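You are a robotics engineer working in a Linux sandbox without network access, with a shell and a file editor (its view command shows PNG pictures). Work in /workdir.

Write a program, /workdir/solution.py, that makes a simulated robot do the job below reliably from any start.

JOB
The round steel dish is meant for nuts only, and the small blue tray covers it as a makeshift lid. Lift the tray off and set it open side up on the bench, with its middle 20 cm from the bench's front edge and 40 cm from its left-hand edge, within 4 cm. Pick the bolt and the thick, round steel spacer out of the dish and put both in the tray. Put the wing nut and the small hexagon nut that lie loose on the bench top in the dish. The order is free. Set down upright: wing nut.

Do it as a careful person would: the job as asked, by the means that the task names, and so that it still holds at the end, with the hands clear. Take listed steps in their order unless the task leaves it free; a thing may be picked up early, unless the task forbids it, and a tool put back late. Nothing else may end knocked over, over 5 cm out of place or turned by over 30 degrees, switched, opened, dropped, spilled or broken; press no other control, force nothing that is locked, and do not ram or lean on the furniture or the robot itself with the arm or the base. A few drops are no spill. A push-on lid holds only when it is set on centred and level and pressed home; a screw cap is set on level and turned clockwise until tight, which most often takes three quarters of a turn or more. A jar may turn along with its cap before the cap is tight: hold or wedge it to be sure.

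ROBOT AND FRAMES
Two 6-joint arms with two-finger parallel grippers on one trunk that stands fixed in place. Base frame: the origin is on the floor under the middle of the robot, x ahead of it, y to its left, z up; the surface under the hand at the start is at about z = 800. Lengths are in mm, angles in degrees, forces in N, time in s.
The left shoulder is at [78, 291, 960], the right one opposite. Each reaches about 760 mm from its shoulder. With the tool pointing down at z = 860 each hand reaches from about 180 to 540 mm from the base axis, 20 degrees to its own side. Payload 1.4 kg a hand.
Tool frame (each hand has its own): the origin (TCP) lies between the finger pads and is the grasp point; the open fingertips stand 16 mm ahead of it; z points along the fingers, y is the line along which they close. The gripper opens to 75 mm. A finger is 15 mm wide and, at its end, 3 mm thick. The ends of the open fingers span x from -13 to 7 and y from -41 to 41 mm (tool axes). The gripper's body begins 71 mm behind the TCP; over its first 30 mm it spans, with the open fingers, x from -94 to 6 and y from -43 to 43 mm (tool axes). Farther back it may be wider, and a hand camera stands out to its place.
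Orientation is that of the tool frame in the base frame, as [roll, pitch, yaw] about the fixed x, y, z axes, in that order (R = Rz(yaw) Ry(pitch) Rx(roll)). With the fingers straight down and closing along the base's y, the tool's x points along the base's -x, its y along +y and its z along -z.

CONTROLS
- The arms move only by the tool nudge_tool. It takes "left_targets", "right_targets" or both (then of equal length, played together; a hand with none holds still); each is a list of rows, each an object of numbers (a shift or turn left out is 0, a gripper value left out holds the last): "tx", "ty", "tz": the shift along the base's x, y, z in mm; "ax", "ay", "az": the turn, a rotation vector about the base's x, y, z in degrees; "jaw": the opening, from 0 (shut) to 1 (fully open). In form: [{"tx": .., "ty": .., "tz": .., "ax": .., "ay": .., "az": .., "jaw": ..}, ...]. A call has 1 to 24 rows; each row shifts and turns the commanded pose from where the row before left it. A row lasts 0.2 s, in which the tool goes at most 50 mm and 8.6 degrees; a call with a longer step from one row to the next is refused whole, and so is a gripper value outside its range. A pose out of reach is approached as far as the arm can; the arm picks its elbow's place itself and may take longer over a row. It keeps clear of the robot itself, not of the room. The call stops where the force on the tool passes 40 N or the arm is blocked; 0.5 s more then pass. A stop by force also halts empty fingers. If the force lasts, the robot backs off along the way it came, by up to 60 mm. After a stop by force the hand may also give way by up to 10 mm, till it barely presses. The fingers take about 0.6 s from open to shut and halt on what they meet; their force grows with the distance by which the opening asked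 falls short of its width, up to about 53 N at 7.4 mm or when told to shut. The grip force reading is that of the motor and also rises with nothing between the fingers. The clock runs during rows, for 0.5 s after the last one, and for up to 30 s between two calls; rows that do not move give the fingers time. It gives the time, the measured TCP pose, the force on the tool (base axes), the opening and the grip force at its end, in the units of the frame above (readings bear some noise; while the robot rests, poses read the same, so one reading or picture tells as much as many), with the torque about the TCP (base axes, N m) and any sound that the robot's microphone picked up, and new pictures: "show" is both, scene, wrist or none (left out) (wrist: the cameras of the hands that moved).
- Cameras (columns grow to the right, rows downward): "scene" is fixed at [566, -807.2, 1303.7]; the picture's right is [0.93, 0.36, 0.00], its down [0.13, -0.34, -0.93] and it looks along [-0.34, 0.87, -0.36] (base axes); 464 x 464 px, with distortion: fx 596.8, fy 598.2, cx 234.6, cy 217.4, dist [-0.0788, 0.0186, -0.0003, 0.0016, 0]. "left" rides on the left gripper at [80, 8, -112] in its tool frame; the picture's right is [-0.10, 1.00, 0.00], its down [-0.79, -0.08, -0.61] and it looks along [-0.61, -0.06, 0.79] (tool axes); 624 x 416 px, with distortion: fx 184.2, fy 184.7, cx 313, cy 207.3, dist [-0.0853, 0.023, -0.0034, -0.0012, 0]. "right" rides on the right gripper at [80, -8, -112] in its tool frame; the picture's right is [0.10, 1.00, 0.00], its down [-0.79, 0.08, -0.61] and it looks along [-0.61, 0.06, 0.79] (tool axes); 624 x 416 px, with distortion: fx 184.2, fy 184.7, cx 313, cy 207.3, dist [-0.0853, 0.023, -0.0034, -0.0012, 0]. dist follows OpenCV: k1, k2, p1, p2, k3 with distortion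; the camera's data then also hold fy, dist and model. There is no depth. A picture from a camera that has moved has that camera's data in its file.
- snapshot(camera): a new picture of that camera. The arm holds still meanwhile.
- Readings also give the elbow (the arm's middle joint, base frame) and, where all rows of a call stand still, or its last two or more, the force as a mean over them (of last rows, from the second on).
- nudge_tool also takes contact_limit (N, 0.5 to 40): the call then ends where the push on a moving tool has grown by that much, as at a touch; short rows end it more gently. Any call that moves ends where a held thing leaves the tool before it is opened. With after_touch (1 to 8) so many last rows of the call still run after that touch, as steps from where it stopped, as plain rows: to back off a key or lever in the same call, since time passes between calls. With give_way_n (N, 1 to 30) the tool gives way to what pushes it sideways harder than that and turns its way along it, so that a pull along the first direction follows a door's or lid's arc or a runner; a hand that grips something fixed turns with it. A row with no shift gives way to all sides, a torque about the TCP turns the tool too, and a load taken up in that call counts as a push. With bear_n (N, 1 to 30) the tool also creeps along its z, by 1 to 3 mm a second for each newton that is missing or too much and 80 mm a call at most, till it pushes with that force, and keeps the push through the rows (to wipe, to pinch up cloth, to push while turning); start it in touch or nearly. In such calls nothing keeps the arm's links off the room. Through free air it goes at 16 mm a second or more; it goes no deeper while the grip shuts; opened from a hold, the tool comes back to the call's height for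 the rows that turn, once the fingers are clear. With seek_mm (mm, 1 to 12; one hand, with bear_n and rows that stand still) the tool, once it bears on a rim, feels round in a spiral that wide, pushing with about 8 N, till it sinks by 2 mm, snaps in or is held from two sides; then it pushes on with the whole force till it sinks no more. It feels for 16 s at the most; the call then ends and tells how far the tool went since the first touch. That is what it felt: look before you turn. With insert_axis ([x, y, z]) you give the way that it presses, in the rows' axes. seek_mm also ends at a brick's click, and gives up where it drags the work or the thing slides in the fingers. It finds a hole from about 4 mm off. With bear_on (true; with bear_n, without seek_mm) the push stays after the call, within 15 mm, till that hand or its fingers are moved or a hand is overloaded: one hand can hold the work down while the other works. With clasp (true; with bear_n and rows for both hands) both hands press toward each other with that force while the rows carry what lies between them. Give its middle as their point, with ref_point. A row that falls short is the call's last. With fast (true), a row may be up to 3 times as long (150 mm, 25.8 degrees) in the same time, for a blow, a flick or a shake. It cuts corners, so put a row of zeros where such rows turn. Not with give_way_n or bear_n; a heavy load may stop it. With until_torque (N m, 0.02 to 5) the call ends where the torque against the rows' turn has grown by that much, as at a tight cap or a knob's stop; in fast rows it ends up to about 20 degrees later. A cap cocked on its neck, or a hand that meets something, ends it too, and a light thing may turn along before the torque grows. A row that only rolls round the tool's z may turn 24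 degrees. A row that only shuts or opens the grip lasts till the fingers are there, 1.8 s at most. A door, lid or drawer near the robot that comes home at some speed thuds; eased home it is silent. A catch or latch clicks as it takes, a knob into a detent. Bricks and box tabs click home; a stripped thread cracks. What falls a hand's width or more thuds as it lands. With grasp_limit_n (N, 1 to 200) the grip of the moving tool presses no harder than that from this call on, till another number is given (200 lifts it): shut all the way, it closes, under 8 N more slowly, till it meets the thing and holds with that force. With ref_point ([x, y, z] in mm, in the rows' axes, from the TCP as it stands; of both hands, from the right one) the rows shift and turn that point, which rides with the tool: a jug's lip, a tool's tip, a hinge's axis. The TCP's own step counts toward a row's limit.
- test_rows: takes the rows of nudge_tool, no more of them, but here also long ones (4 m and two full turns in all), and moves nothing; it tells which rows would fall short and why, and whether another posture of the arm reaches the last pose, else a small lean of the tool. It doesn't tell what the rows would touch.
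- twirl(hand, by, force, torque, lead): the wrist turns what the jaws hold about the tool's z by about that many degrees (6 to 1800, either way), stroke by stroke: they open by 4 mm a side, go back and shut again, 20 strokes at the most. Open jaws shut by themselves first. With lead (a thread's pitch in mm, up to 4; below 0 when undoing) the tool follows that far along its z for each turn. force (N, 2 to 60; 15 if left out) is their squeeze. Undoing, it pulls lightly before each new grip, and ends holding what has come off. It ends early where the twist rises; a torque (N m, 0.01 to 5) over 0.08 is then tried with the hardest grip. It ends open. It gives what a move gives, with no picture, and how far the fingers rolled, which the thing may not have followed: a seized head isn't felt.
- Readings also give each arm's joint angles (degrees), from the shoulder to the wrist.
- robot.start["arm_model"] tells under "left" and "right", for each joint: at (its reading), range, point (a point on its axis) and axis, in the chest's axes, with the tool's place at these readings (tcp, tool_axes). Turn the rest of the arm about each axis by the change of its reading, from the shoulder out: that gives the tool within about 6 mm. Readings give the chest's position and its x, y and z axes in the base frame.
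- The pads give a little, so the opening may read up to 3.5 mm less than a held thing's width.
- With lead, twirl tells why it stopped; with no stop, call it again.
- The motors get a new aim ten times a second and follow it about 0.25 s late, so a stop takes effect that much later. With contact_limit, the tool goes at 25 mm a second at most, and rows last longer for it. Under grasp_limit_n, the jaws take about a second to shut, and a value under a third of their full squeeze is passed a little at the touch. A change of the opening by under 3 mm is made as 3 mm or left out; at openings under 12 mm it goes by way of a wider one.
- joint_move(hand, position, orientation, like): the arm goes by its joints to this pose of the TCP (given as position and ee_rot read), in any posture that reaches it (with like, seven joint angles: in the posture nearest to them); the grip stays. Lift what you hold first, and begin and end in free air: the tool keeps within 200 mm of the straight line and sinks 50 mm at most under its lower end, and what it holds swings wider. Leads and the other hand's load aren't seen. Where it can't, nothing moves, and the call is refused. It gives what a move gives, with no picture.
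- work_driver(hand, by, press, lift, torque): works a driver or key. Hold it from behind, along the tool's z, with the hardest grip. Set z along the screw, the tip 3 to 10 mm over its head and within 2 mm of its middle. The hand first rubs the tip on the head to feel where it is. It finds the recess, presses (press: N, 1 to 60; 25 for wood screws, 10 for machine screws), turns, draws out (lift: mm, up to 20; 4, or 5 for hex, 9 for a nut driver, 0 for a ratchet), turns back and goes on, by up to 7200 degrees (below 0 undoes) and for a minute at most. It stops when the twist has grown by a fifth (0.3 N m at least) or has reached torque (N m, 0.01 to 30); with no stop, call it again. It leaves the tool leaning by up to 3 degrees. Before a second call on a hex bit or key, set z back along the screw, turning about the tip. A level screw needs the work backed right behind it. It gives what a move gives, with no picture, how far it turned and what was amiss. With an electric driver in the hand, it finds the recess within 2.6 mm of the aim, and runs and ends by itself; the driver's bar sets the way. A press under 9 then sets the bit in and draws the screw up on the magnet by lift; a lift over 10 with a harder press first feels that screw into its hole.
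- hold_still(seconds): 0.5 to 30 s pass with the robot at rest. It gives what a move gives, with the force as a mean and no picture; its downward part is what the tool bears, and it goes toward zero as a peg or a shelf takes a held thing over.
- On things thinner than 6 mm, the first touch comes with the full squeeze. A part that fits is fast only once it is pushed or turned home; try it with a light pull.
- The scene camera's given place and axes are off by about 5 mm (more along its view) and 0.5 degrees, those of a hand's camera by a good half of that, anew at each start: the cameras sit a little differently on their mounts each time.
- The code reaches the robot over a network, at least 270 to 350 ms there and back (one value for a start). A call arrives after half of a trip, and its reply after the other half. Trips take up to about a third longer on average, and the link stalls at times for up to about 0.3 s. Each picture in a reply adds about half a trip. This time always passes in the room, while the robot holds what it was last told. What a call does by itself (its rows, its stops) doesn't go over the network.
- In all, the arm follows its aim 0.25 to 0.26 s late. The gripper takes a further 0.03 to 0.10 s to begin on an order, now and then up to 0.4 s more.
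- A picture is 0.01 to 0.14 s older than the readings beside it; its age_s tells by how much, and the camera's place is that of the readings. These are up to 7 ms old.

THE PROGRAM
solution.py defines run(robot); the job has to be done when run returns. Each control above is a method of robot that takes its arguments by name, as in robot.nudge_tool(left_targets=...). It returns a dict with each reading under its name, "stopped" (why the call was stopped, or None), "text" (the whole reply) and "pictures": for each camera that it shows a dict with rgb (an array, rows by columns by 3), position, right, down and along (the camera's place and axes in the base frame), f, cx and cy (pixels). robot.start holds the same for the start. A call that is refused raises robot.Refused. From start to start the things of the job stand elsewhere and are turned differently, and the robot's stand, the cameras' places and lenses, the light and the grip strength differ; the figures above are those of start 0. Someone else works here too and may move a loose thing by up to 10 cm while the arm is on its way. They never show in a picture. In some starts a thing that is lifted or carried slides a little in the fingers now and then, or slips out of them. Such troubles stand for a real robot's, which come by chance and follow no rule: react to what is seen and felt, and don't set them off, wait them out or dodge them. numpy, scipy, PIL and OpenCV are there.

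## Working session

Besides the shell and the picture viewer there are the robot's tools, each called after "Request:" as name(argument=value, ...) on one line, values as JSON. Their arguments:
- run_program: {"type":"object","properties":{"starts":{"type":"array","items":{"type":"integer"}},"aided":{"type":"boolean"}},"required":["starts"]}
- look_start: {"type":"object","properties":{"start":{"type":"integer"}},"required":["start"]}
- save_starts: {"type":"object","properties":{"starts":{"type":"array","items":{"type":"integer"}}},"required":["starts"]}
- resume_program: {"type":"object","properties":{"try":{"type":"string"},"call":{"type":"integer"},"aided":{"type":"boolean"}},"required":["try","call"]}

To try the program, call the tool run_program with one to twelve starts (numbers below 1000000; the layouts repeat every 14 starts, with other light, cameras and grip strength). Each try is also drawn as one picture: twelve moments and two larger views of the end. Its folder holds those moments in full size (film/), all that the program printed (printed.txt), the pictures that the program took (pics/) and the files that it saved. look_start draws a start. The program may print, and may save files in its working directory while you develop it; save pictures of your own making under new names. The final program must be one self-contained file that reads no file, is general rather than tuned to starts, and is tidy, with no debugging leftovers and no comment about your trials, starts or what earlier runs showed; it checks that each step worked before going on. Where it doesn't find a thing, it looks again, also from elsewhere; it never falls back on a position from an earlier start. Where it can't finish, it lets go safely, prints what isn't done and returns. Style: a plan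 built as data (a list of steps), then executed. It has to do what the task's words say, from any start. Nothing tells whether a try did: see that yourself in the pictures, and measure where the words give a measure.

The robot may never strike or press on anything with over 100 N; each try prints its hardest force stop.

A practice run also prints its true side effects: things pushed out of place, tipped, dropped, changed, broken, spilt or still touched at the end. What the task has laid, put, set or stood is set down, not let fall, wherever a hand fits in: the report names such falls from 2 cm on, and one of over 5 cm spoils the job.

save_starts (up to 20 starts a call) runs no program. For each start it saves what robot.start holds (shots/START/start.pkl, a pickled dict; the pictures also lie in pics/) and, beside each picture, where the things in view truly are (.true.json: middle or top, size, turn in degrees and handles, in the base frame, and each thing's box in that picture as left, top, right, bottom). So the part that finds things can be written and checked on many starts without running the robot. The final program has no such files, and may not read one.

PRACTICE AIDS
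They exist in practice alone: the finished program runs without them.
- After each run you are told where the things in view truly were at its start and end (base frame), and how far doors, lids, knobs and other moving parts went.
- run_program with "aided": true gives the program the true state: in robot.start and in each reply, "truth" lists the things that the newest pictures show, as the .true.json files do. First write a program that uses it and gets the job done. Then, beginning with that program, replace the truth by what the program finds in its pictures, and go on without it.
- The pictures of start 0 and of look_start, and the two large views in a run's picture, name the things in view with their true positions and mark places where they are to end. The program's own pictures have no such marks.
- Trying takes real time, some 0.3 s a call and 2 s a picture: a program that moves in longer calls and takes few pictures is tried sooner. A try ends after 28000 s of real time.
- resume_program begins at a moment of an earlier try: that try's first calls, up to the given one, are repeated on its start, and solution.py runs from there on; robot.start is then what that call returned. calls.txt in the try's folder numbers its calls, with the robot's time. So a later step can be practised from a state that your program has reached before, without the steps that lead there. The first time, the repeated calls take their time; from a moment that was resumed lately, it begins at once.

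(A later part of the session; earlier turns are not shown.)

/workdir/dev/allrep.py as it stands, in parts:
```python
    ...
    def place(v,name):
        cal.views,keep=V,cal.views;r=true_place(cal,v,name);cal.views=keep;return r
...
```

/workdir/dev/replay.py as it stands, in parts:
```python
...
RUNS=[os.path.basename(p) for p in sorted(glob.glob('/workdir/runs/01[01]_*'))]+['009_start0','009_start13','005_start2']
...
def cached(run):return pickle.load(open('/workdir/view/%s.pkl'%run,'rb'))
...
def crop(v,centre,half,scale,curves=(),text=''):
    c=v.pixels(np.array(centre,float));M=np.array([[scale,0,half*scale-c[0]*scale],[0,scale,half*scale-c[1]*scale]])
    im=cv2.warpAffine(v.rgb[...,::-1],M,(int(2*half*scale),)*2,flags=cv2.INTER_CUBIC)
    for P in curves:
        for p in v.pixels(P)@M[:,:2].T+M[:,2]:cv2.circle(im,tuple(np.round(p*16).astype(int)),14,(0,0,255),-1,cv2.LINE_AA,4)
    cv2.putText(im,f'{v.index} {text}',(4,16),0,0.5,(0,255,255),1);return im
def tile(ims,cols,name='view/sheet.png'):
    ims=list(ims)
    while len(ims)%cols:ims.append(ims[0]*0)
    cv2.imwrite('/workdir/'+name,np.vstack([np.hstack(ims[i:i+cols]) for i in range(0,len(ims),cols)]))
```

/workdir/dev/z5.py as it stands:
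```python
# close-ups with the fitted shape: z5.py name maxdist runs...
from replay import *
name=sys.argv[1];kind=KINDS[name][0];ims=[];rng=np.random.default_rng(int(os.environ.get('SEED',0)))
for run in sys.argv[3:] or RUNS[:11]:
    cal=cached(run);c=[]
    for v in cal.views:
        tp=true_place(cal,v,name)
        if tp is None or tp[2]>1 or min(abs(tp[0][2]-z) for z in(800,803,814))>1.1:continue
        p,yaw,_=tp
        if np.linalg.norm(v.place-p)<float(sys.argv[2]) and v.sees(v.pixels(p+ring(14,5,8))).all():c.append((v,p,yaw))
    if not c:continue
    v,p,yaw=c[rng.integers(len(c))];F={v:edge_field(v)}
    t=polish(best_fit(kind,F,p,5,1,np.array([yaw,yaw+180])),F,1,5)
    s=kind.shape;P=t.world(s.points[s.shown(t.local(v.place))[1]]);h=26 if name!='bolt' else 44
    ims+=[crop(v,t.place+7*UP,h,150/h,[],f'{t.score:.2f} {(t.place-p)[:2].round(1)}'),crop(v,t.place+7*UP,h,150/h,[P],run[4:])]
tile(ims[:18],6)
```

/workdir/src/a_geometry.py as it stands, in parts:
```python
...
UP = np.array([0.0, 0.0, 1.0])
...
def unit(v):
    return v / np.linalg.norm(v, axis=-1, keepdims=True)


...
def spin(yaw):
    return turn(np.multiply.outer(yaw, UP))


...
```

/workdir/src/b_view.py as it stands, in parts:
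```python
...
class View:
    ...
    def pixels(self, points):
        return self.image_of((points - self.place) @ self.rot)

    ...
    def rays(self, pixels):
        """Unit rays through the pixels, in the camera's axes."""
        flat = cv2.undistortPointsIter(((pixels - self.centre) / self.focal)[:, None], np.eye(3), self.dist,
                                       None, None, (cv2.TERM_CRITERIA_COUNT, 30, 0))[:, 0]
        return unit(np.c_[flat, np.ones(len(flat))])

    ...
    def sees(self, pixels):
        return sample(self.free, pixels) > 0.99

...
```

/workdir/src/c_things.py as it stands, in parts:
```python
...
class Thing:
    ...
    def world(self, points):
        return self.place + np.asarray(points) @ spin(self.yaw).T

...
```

```bash
cd /workdir/dev && export OMP_NUM_THREADS=1 OPENBLAS_NUM_THREADS=1; python3 allrep.py dish=0,save=1,tray=1.0,bevel=1 && cat > t_res.py <<'EOF'
from replay import *
rows=[]
for run in RUNS:
    cal=cached(run)
    for (v,t),S in cal.sightings.items():
        if t.kind is None:continue
        P=t.world(S.points);tan=S.tangents@spin(t.yaw).T;n=unit(np.cross(P-v.place,tan));d=np.linalg.norm(P-v.place,axis=1)
        r=((S.rays@v.rot.T)*n).sum(1)*d
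        rows.append(np.c_[S.points,r,d,n[:,2],np.full(len(r),t.place[2])])
R=np.concatenate(rows);x,y,z,r,d,nz,sup=R.T;x,y=abs(x),abs(y)
for nm,m in (('long',x<52),('short',y<22),('corner',(x>60)&(y>30))):
    for zn,mz in (('top',z>15),('bottom',z<1)):
        print(nm,zn,[ '%.2f'%np.median(r[m&mz&md]) for md in (d<160,(d>160)&(d<230),d>230,abs(nz)<.3,(abs(nz)>.3)&(abs(nz)<.6),abs(nz)>.6,sup>830,sup<830)],(m&mz).sum())
ims=[]
for run,idx in (('011_start21',None),('010_start18',None)):
    cal=cached(run);c=[(v,t) for (v,t) in cal.sightings if t.kind and np.linalg.norm(v.place-t.place)<230 and v.sees(v.pixels(t.place+8*UP))]
    for v,t in c[::max(1,len(c)//3)][:3]:ims.append(crop(v,t.place+8*UP,75,4,[t.world(cal.sightings[v,t].points)]))
tile(ims,3)
EOF
python3 t_res.py
```

```text
dish=0,save=1,tray=1.0,bevel=1 0.5±3.1 [-10.3 6.1] | 0.3±1.7 [-3.0 3.9] | 0.4±1.3 [-2.3 3.1] [0.13 0.1  0.12 0.46 0.54 0.56]
long top ['-0.01', '0.13', '0.14', '0.08', '0.15', '0.14', '0.31', '0.04'] 14313
long bottom ['0.32', '0.49', '0.07', '0.78', '0.28', '-0.30', '0.30', '0.02'] 4911
short top ['0.20', '0.20', '0.10', '0.23', '0.05', '0.14', '0.12', '0.16'] 4474
short bottom ['-0.23', '0.19', '0.14', '0.37', '0.25', '-0.23', '0.40', '-0.04'] 2137
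corner top ['-0.00', '0.11', '-0.15', '-0.01', '-0.01', '-0.07', '-0.03', '-0.03'] 2967
corner bottom ['0.19', '0.80', '0.38', '1.06', '0.57', '0.05', '0.84', '0.17'] 232
```

View /workdir/view/sheet.png

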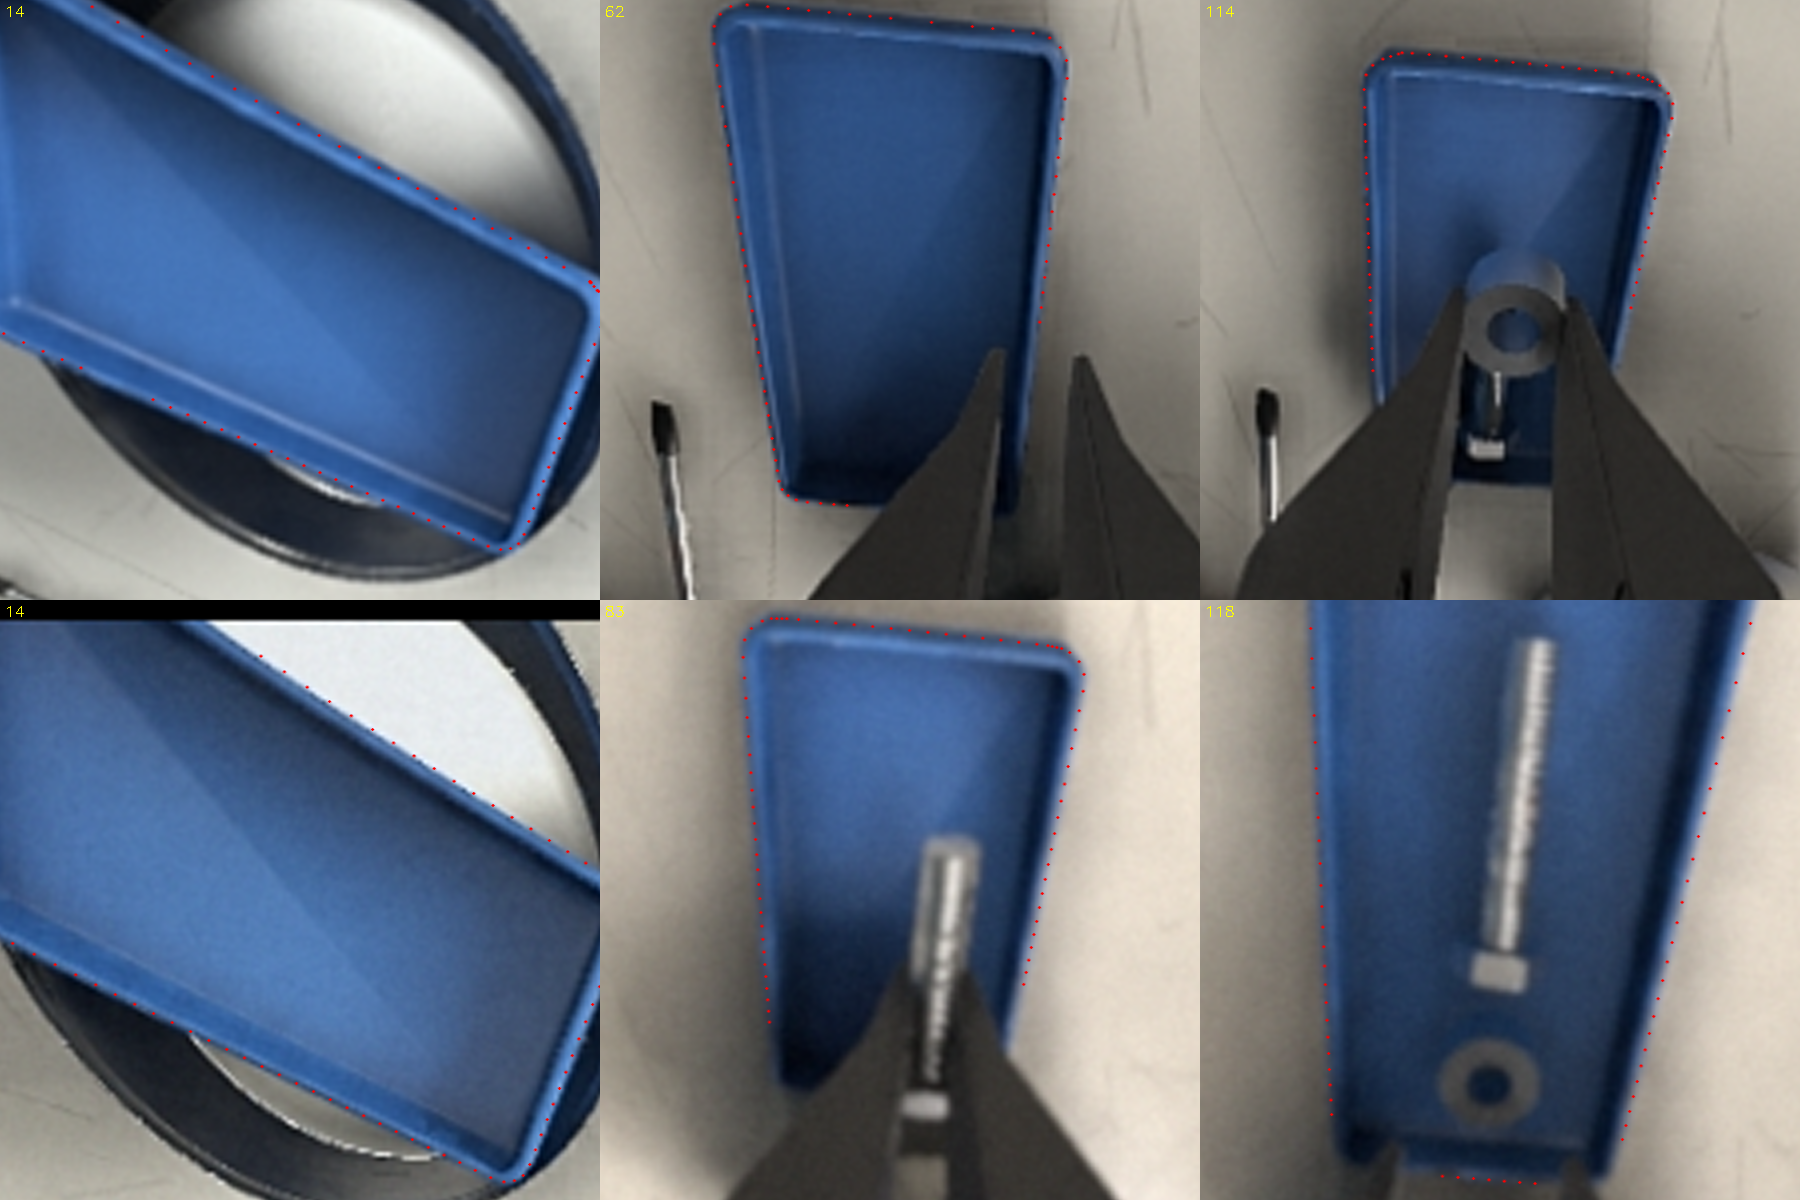

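```bash
cd /workdir/dev && sed -i "s/^tile(ims\[:18\],6)/tile(ims[:12],6,'view\/s_%s.png'%name[:3])/" z5.py && for n in "hexagon nut" spacer bolt; do SEED=1 python3 z5.py "$n" 185; done; python3 -c "
import cv2,numpy as np
cv2.imwrite('/workdir/view/sheet.png',np.vstack([cv2.imread('/workdir/view/s_%s.png'%n) for n in ('hex','spa','bol')]))" && echo ok
```

```text
ok
```

View /workdir/view/sheet.png

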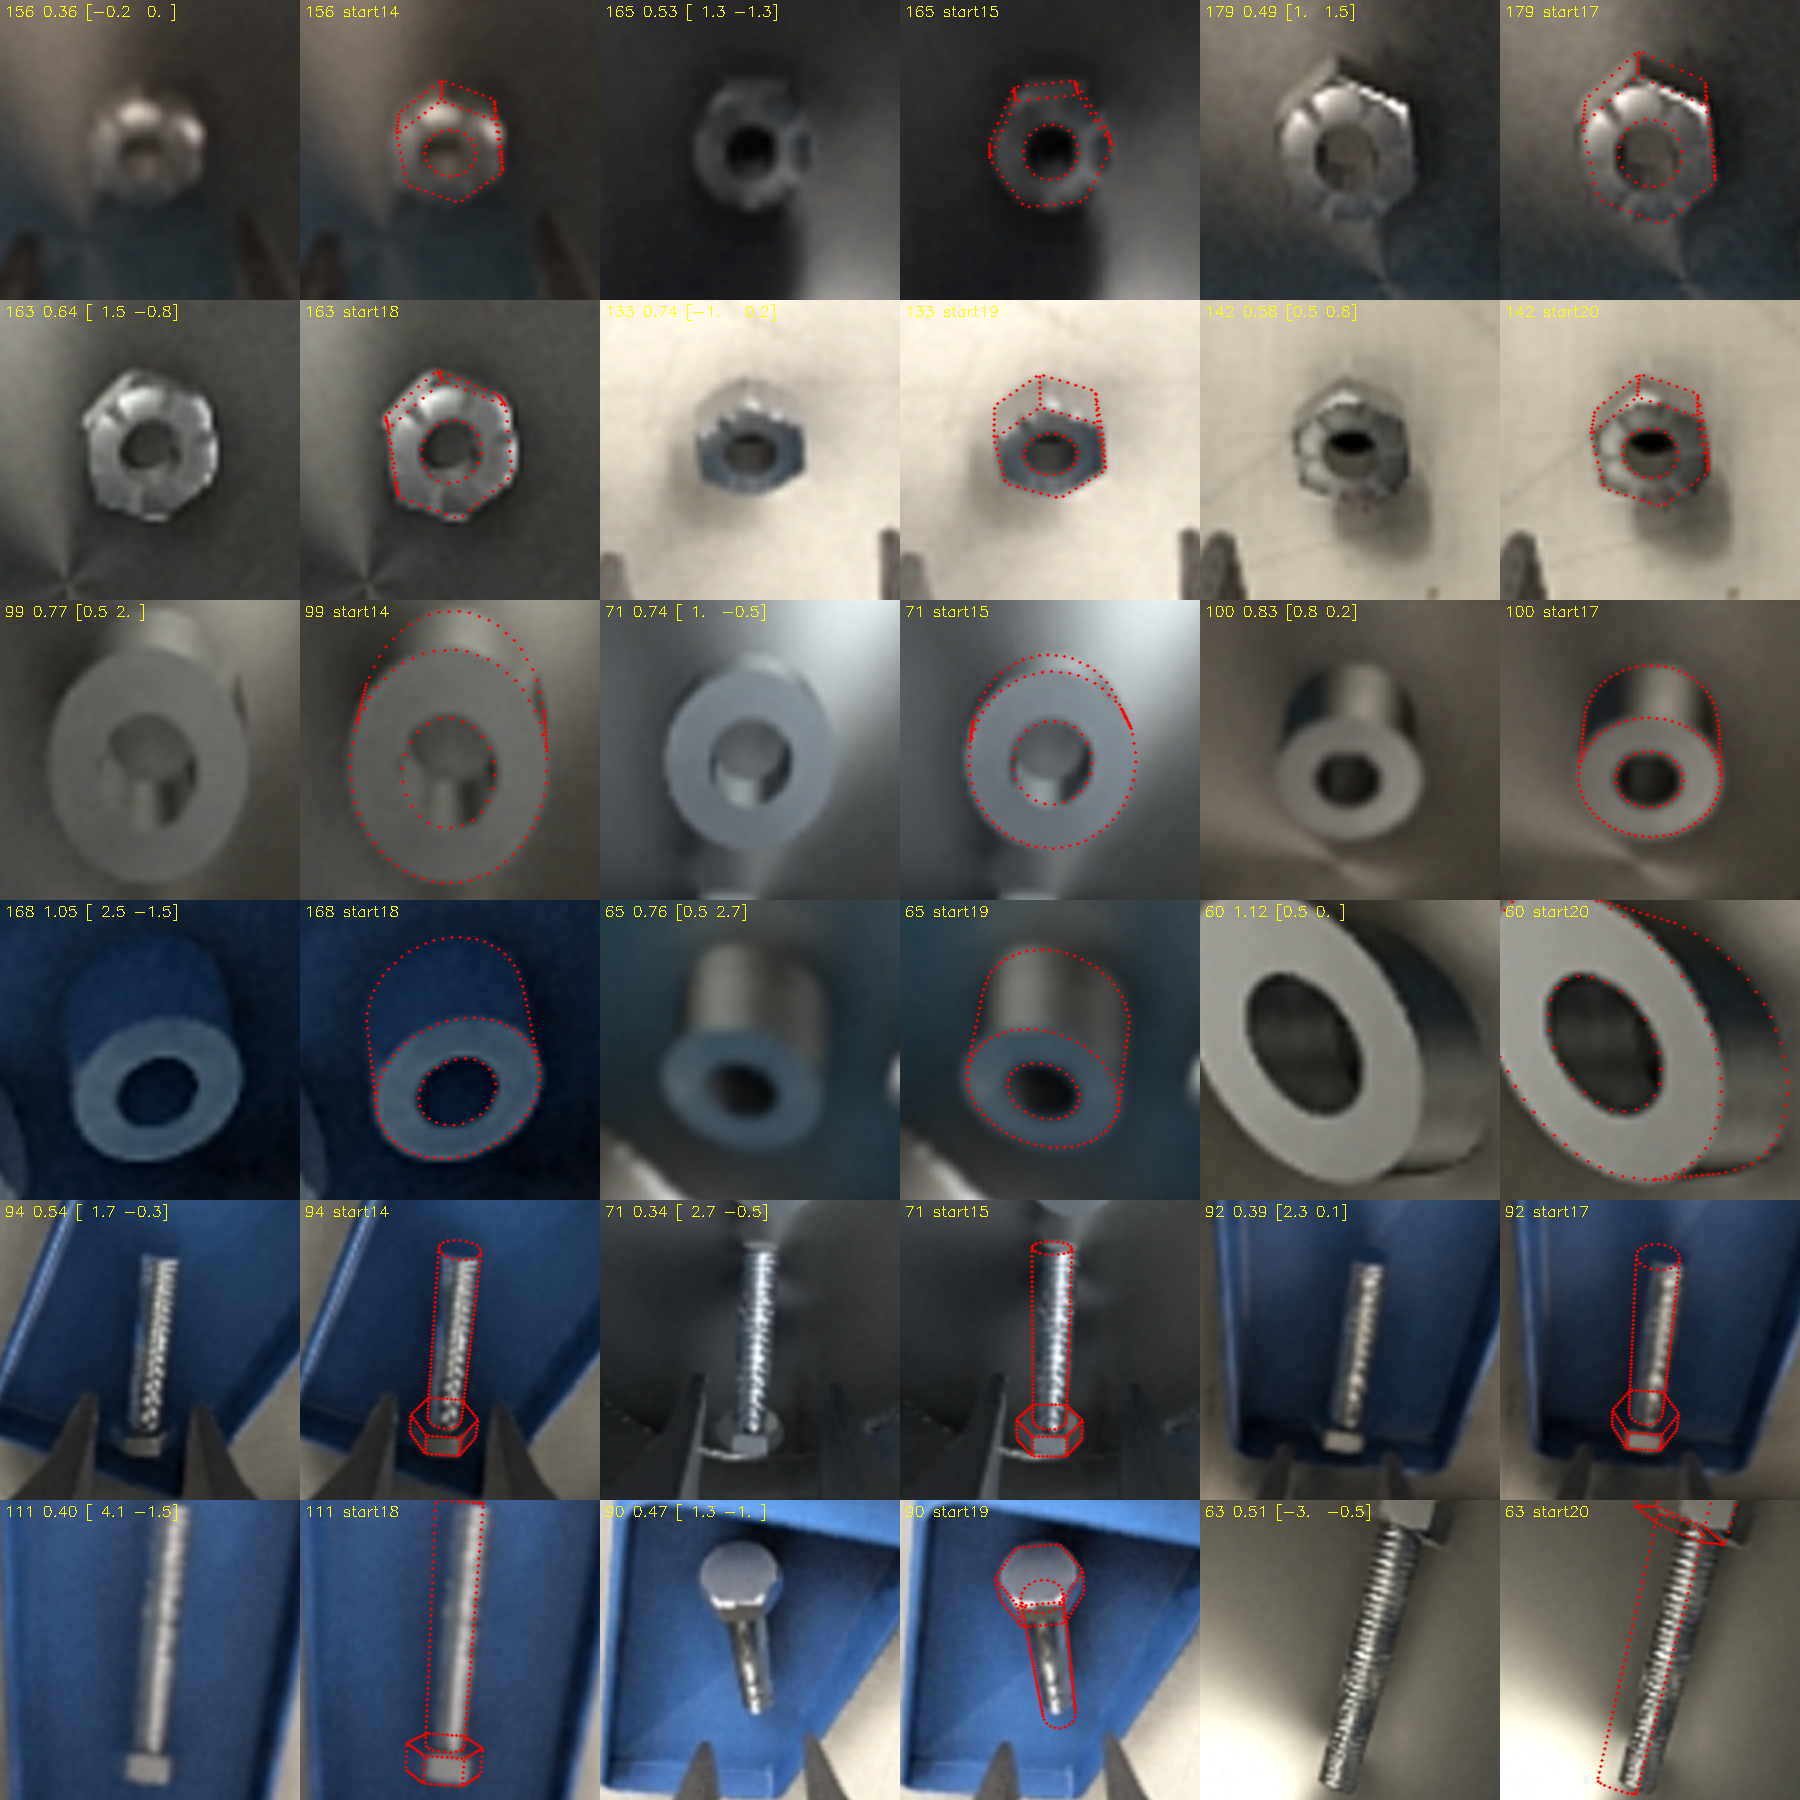

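```bash
cd /workdir && ls -la src dev && wc -l src/*.py && cat src/a_geometry.py src/b_view.py
```

```text
dev:
total 200
drwxr-xr-x  2 agent agent 4096 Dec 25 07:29 .
drwxr-xr-x 11 agent agent 4096 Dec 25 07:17 ..
-rw-r--r--  1 agent agent 6160 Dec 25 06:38 a_geometry_old.py
-rw-r--r--  1 agent agent 2475 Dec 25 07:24 allrep.py
-rw-r--r--  1 agent agent 6353 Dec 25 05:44 ba.py
-rwxr-xr-x  1 agent agent  146 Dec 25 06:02 build.sh
-rw-r--r--  1 agent agent 7609 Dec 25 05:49 cal1.py
-rw-r--r--  1 agent agent  645 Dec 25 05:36 cam.py
-rw-r--r--  1 agent agent 1399 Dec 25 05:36 chk0.py
-rw-r--r--  1 agent agent 2042 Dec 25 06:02 exp1.py
-rw-r--r--  1 agent agent 4386 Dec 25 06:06 exp2.py
-rw-r--r--  1 agent agent  787 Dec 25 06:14 exp3.py
-rw-r--r--  1 agent agent 1273 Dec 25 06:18 exp4.py
-rw-r--r--  1 agent agent 1400 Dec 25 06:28 exp5.py
-rw-r--r--  1 agent agent 2025 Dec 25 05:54 fing.py
-rw-r--r--  1 agent agent 2875 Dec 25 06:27 fit5.py
-rw-r--r--  1 agent agent 1168 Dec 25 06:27 fit6.py
-rw-r--r--  1 agent agent 2201 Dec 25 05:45 fitk.py
-rw-r--r--  1 agent agent 2063 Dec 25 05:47 fitk2.py
-rw-r--r--  1 agent agent 1417 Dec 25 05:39 kin0.py
-rw-r--r--  1 agent agent  936 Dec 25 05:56 lag.py
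-rw-r--r--  1 agent agent  850 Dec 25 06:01 lag2.py
-rw-r--r--  1 agent agent 1007 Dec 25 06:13 lag3.py
-rw-r--r--  1 agent agent  704 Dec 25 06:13 lag4.py
-rw-r--r--  1 agent agent  674 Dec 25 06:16 lag5.py
-rw-r--r--  1 agent agent  682 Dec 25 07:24 prep.py
-rw-r--r--  1 agent agent 2355 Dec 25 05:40 rec_head.py
-rw-r--r--  1 agent agent  849 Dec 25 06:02 recorder.py
-rw-r--r--  1 agent agent 2180 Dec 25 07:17 replay.py
-rw-r--r--  1 agent agent 1900 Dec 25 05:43 sfm.py
-rw-r--r--  1 agent agent  758 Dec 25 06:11 sheet.py
-rw-r--r--  1 agent agent 1250 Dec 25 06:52 stub.py
-rw-r--r--  1 agent agent 1130 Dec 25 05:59 t_beam.py
-rw-r--r--  1 agent agent  769 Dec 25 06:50 t_bench.py
-rw-r--r--  1 agent agent 1338 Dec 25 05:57 t_cal.py
-rw-r--r--  1 agent agent 1184 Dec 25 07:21 t_evo.py
-rw-r--r--  1 agent agent  798 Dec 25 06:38 t_ik.py
-rw-r--r--  1 agent agent 2410 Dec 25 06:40 t_plan.py
-rw-r--r--  1 agent agent 1068 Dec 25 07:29 t_res.py
-rw-r--r--  1 agent agent  497 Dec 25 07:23 t_touch.py
-rw-r--r--  1 agent agent 1088 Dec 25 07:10 trace.py
-rw-r--r--  1 agent agent  504 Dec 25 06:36 z1.py
-rw-r--r--  1 agent agent 1078 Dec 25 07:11 z2.py
-rw-r--r--  1 agent agent  422 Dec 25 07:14 z3.py
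-rw-r--r--  1 agent agent 1000 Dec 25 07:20 z4.py
-rw-r--r--  1 agent agent  946 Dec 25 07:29 z5.py

src:
total 80
drwxr-xr-x  2 agent agent  4096 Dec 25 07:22 .
drwxr-xr-x 11 agent agent  4096 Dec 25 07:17 ..
-rw-r--r--  1 agent agent  7380 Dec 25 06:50 a_geometry.py
-rw-r--r--  1 agent agent  6037 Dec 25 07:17 b_view.py
-rw-r--r--  1 agent agent  6050 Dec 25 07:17 c_things.py
-rw-r--r--  1 agent agent  2722 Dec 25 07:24 d_search.py
-rw-r--r--  1 agent agent 14210 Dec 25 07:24 e_calib.py
-rw-r--r--  1 agent agent  4768 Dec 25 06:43 f_motion.py
-rw-r--r--  1 agent agent  6560 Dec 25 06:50 g_plan.py
-rw-r--r--  1 agent agent  9768 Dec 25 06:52 h_job.py
  169 src/a_geometry.py
  121 src/b_view.py
  133 src/c_things.py
   48 src/d_search.py
  247 src/e_calib.py
  101 src/f_motion.py
  130 src/g_plan.py
  236 src/h_job.py
 1185 total
import itertools
from dataclasses import dataclass, field

import cv2
import numpy as np
from scipy import ndimage
from scipy.optimize import least_squares
from scipy.spatial import ConvexHull
from scipy.spatial.transform import Rotation

HANDS = ("left", "right")
SIDE = {"left": 1.0, "right": -1.0}
BENCH_Z = 800.0
UP = np.array([0.0, 0.0, 1.0])
FULL_GAP = 75.0
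TIP = 16.0  # the fingertips stand this far ahead of the TCP
STAND = (168.0, 872.0)  # how far ahead and how high the robot's own stand reaches
CAMERA = np.array([80.0, 0.0, -112.0])  # about where a hand's camera sits in the tool frame


class Trouble(Exception):
    """A step did not work out."""


# ---------------------------------------------------------------- geometry


def unit(v):
    return v / np.linalg.norm(v, axis=-1, keepdims=True)


def turn(vector):
    """Rotation matrices of rotation vectors given in degrees."""
    return Rotation.from_rotvec(vector, degrees=True).as_matrix()


def turn_vector(matrix):
    return Rotation.from_matrix(matrix).as_rotvec(degrees=True)


def spin(yaw):
    return turn(np.multiply.outer(yaw, UP))


def apply(matrices, vectors):
    return np.einsum("...ij,...j->...i", matrices, vectors)


def attitude(yaw, lean=0.0, roll=0.0):
    """Fingers down and camera facing yaw; lean swings the fingertips ahead, roll to the left."""
    angles = np.stack(np.broadcast_arrays(yaw, np.negative(lean), roll), -1)
    return Rotation.from_euler("ZYX", angles, degrees=True).as_matrix() @ np.diag([-1.0, 1.0, -1.0])


def bearing(vector):
    return np.degrees(np.arctan2(vector[..., 1], vector[..., 0]))


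def wrap(angle, period=360.0):
    return (angle + period / 2) % period - period / 2


def grid(*axes):
    """All combinations of the values, one to a row."""
    return np.stack(np.meshgrid(*axes, indexing="ij"), -1).reshape(-1, len(axes)).astype(float)


def steps(half_width, step):
    return np.arange(-int(half_width / step), int(half_width / step) + 1) * step


# ---------------------------------------------------------------- kinematics


class Chain:
    """One arm's kinematics, as the motors read them and as they truly are."""

    # The errors of the readings, with their expected values and spreads.
    OFFSETS, SHIFT, MOUNT, SAG = slice(0, 6), slice(6, 9), slice(9, 12), slice(12, 15)
    EXPECTED = np.array([0, 0, 0, 0, 0, 0, 0, 0, 0, 0, 0, 0, 0.2, 0.2, 1.3])
    SPREAD = np.array([0.5, 0.4, 0.4, 3.5, 2.5, 3, 5, 5, 5, 0.3, 0.3, 0.3, 0.15, 0.2, 0.7])
    MARGIN = np.array([[5, 5, 36, 5, 25, 8], [5, 5, 12, 3, 25, 8]])  # kept from the joints' ends

    def __init__(self, start, hand):
        model, chest = start["arm_model"][hand], np.array(start["chest position"])
        self.hand = hand
        moving = [i for i, axis in enumerate(model["axis"]) if any(axis)]
        self.at, self.axes, self.points, ranges = (
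            np.array(model[key])[moving] for key in ("at", "axis", "point", "range"))
        self.axes, self.points = unit(self.axes), self.points + chest
        self.low, self.high = ranges[:, 0] + self.MARGIN[0], ranges[:, 1] - self.MARGIN[1]
        self.tcp = model["tcp"] + chest
        self.tool = turn(turn_vector(np.transpose(model["tool_axes"])))
        self.errors = self.EXPECTED.copy()
        self.mount_shift = np.zeros(3)

    def about(self, joint, degrees):
        """Rotation matrices about a joint's axis."""
        cross, angle = np.cross(np.eye(3), self.axes[joint]), np.radians(degrees)[..., None, None]
        return np.eye(3) + np.sin(angle) * cross + (1 - np.cos(angle)) * (cross @ cross)

    def angle(self, joint, a, b):
        """The turn about a joint's axis that takes direction a to b."""
        axis = self.axes[joint]
        return np.degrees(np.arctan2(np.cross(a, b) @ axis, (a * b).sum(-1) - (a @ axis) * (b @ axis)))

    def forward(self, q):
        """The tool's axes and place, and each joint's axis and place, by the motors."""
        axes, points = [], []
        rot, shift = np.broadcast_to(np.eye(3), q.shape[:-1] + (3, 3)), 0.0
        for k in range(6):
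            axes.append(rot @ self.axes[k])
            points.append(rot @ self.points[k] + shift)
            rot = rot @ self.about(k, q[..., k] - self.at[k])
            shift = points[-1] - rot @ self.points[k]
        return rot @ self.tool, rot @ self.tcp + shift, np.stack(axes, -2), np.stack(points, -2)

    def backward(self, rot, tcp):
        """The joint angles of tool poses, elbow up. Joints 1 to 3 are parallel; 4 and 5 cross."""
        base, shoulder, elbow, wrist, hand = *self.points[:4], self.points[5]
        crossing = hand + self.axes[5] * ((self.points[4] - hand) @ self.axes[5])
        moved = rot @ self.tool.T
        target = tcp + moved @ (crossing - self.tcp) - base
        swing = self.angle(0, crossing - base, target)
        undo = self.about(0, -swing)
        moved, target = undo @ moved, base + apply(undo, target)
        pitch = self.angle(1, np.cross(self.axes[1], self.axes[5]), np.cross(self.axes[1], moved @ self.axes[5]))
        moved = self.about(1, -pitch) @ moved
        tilt = self.angle(4, self.axes[5], moved @ self.axes[5])
        roll = self.angle(5, self.axes[4], self.about(4, -tilt) @ moved @ self.axes[4])
        span = target - self.about(1, pitch) @ (crossing - wrist) - shoulder
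        upper, fore = elbow - shoulder, wrist - elbow
        cosine = ((span ** 2).sum(-1) - upper @ upper - fore @ fore) / (2 * np.linalg.norm(upper) * np.linalg.norm(fore))
        bend = np.degrees(np.arccos(cosine.clip(-1, 1))) - self.angle(1, upper, fore)
        lift = self.angle(1, upper + self.about(1, bend) @ fore, span)
        return wrap(self.at + np.stack([swing, lift, bend, pitch - lift - bend, tilt, roll], -1))

    def bias(self, q, errors):
        """How far the joints are off their readings, by offsets and sag."""
        _, tcp, axes, points = self.forward(q)
        weight_at = 0.8 * points[..., 5, :] + 0.2 * tcp
        levers = np.cross(axes, weight_at[..., None, :] - points)[..., 2] / 300
        return errors[self.OFFSETS] - np.r_[0, errors[self.SAG], 0, 0] * levers

    def shift(self, errors):
        """The shift that leaves the TCP's reading nearly right with the arm straight ahead."""
        ahead = self.at * [0, 1, 1, 1, 1, 0]
        plain, bent = self.forward(np.array([ahead, ahead + errors[self.OFFSETS]]))[1]
        return errors[self.SHIFT] + plain - bent

    def true(self, q, errors=None):
        """The tool's true axes and place at these joint readings."""
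        errors = self.errors if errors is None else errors
        rot, tcp = self.forward(q + self.bias(q, errors))[:2]
        return rot, tcp + self.shift(errors)

    def inverse(self, rot, tcp):
        """Joint readings for true tool poses, and by how many degrees they stay inside the margins."""
        q = self.backward(rot, tcp - self.shift(self.errors))
        q = q - self.bias(q - self.errors[self.OFFSETS], self.errors)
        both = np.array([q, self.backward(rot, tcp)])
        return q, np.minimum(both - self.low, self.high - both).min((0, -1))

    def joints(self, reply):
        """The joint angles that go with a reply's pose reading."""
        rot = Rotation.from_euler("xyz", reply[self.hand + "_ee_rot"], degrees=True).as_matrix()
        return self.backward(rot, np.array(reply[self.hand + "_position"]))


# ---------------------------------------------------------------- pictures

# A finger's outline in the tool frame: z, x of its slanted front edge, and its thickness.
FINGER = np.array([[16, -6, 2.6], [8, -13, 3.8], [0, -17.5, 5], [-10, -23.5, 6.7],
                   [-28, -35, 13.6], [-50, -60, 23], [-71, -90, 23]], float)
FINGER_BACK = 6.5


def finger_points(gap, side):
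    """The corners of one finger's cross sections."""
    return np.array([[x, side * (gap / 2 + y), z] for z, front, thickness in FINGER
                     for x, y in ((front, 0), (FINGER_BACK, 0), (FINGER_BACK, thickness))])


def sample(image, pixels):
    """The image's values at these places, interpolated."""
    flat = pixels.reshape(-1, 2).astype(np.float32)
    padded = np.pad(flat, ((0, -len(flat) % 1024), (0, 0))).reshape(-1, 1024, 2)
    values = cv2.remap(image, padded, None, cv2.INTER_LINEAR)
    return values.reshape((-1,) + image.shape[2:])[:len(flat)].reshape(pixels.shape[:-1] + image.shape[2:])


def steepest(image, pixels, normals, reach):
    """Where the image falls most steeply along each normal, and how steeply."""
    along = steps(reach + 0.5, 0.25)
    profile = sample(image, pixels[:, None] + along[:, None] * normals[:, None])
    fall = profile[:, :-4] - profile[:, 4:]
    fall = ndimage.gaussian_filter1d(fall, 1.5, axis=1)
    best, rows = fall.argmax(1).clip(1, fall.shape[1] - 2), np.arange(len(fall))
    before, peak, after = (fall[rows, best + k] for k in (-1, 0, 1))
    offset = along[best + 2] + 0.125 * (before - after) / np.minimum(before - 2 * peak + after, -1e-6)
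    is_peak = (peak >= before) & (peak >= after)
    return pixels + (offset * is_peak)[:, None] * normals, peak * is_peak


class View:
    """A hand camera's picture, with the best estimate of where it was taken."""

    def __init__(self, reply, chain):
        picture = reply["pictures"][chain.hand]
        self.chain, self.q = chain, chain.joints(reply)
        self.gap = reply[chain.hand + "_finger_gap"]
        self.rgb = np.ascontiguousarray(picture["rgb"], np.uint8)
        self.grey = cv2.GaussianBlur(self.rgb.mean(2, dtype=np.float32), (0, 0), 0.7)
        self.focal = np.array([picture["f"], picture["fy"]])
        self.centre = np.array([picture["cx"], picture["cy"]])
        self.dist = np.array(picture["dist"], float)
        self.rot = turn(turn_vector(np.transpose([picture[key] for key in ("right", "down", "along")])))
        self.place = np.array(picture["position"], float)
        tool, tcp = chain.forward(self.q)[:2]
        self.mount_rot, self.mount_place = tool.T @ self.rot, tool.T @ (self.place - tcp)
        self.slack = np.zeros(6)  # this picture's own small turn and shift
        self.free = self.unhidden()

    def unlikeness(self, other):
        return np.linalg.norm(self.place - other.place) + 4 * np.linalg.norm(turn_vector(self.rot @ other.rot.T))

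    def image_of(self, local):
        """The pixels of points given in the camera's axes."""
        k1, k2, p1, p2, k3 = self.dist
        depth = np.maximum(local[..., 2], 0.3 * np.linalg.norm(local, axis=-1))
        x, y = local[..., 0] / depth, local[..., 1] / depth
        r2 = x * x + y * y
        gain = 1 + r2 * (k1 + r2 * (k2 + r2 * k3))
        return self.centre + self.focal * np.stack([x * gain + 2 * p1 * x * y + p2 * (r2 + 2 * x * x),
                                                    y * gain + 2 * p2 * x * y + p1 * (r2 + 2 * y * y)], -1)

    def pixels(self, points):
        return self.image_of((points - self.place) @ self.rot)

    def tool_pixels(self, points, shift=None):
        shift = self.chain.mount_shift if shift is None else shift
        return self.image_of((points - self.mount_place - shift) @ self.mount_rot)

    def rays(self, pixels):
        """Unit rays through the pixels, in the camera's axes."""
        flat = cv2.undistortPointsIter(((pixels - self.centre) / self.focal)[:, None], np.eye(3), self.dist,
                                       None, None, (cv2.TERM_CRITERIA_COUNT, 30, 0))[:, 0]
        return unit(np.c_[flat, np.ones(len(flat))])

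    def unhidden(self, margin=4):
        """1 where the hand's own gripper does not hide the scene."""
        hidden = np.zeros(self.grey.shape, np.uint8)
        parts = [finger_points(self.gap, side)[k:k + 6] for side in (-1, 1) for k in range(0, 18, 3)]
        parts += [grid([-94, FINGER_BACK], [-52, 52], [-68, -101]), grid([-80, -10], [-36, 36], [-101, -150])]
        for part in parts:
            cv2.fillConvexPoly(hidden, cv2.convexHull(self.tool_pixels(part).round().astype(np.int32)), 1)
        hidden[[0, -1]] = hidden[:, [0, -1]] = 1
        return (cv2.distanceTransform(1 - hidden, cv2.DIST_L2, 3) > margin).astype(np.float32)

    def sees(self, pixels):
        return sample(self.free, pixels) > 0.99

    def tinted(self, tint):
        return cv2.GaussianBlur(self.rgb @ np.float32(tint), (0, 0), 0.7)

    def across(self, points, outward, tangent):
        """Pixels of points on an edge, and the edge's outward normals in the picture."""
        pixels = self.pixels(points)
        normals = unit(self.pixels(points + 0.5 * tangent) - pixels + 1e-9)[..., ::-1] * [1, -1]
        flip = ((self.pixels(points + 0.5 * outward) - pixels) * normals).sum(-1, keepdims=True) < 0
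        return pixels, np.where(flip, -normals, normals)


def overhead(views, images, xs, ys, z):
    """The images laid onto the level plane at z, with NaN where a view shows nothing."""
    points = grid(xs, ys, [z])
    layers = []
    for view, image in zip(views, images):
        pixels = view.pixels(points)
        layers.append(np.where(view.sees(pixels), sample(image, pixels), np.nan).reshape(len(xs), len(ys)))
    return np.array(layers)


def middle_layer(layers):
    """The median over the layers that show a place."""
    count = np.isfinite(layers).sum(0)[None]
    ordered = np.sort(layers, 0)
    return (np.take_along_axis(ordered, (count - 1) // 2, 0) + np.take_along_axis(ordered, count // 2, 0))[0] / 2
```

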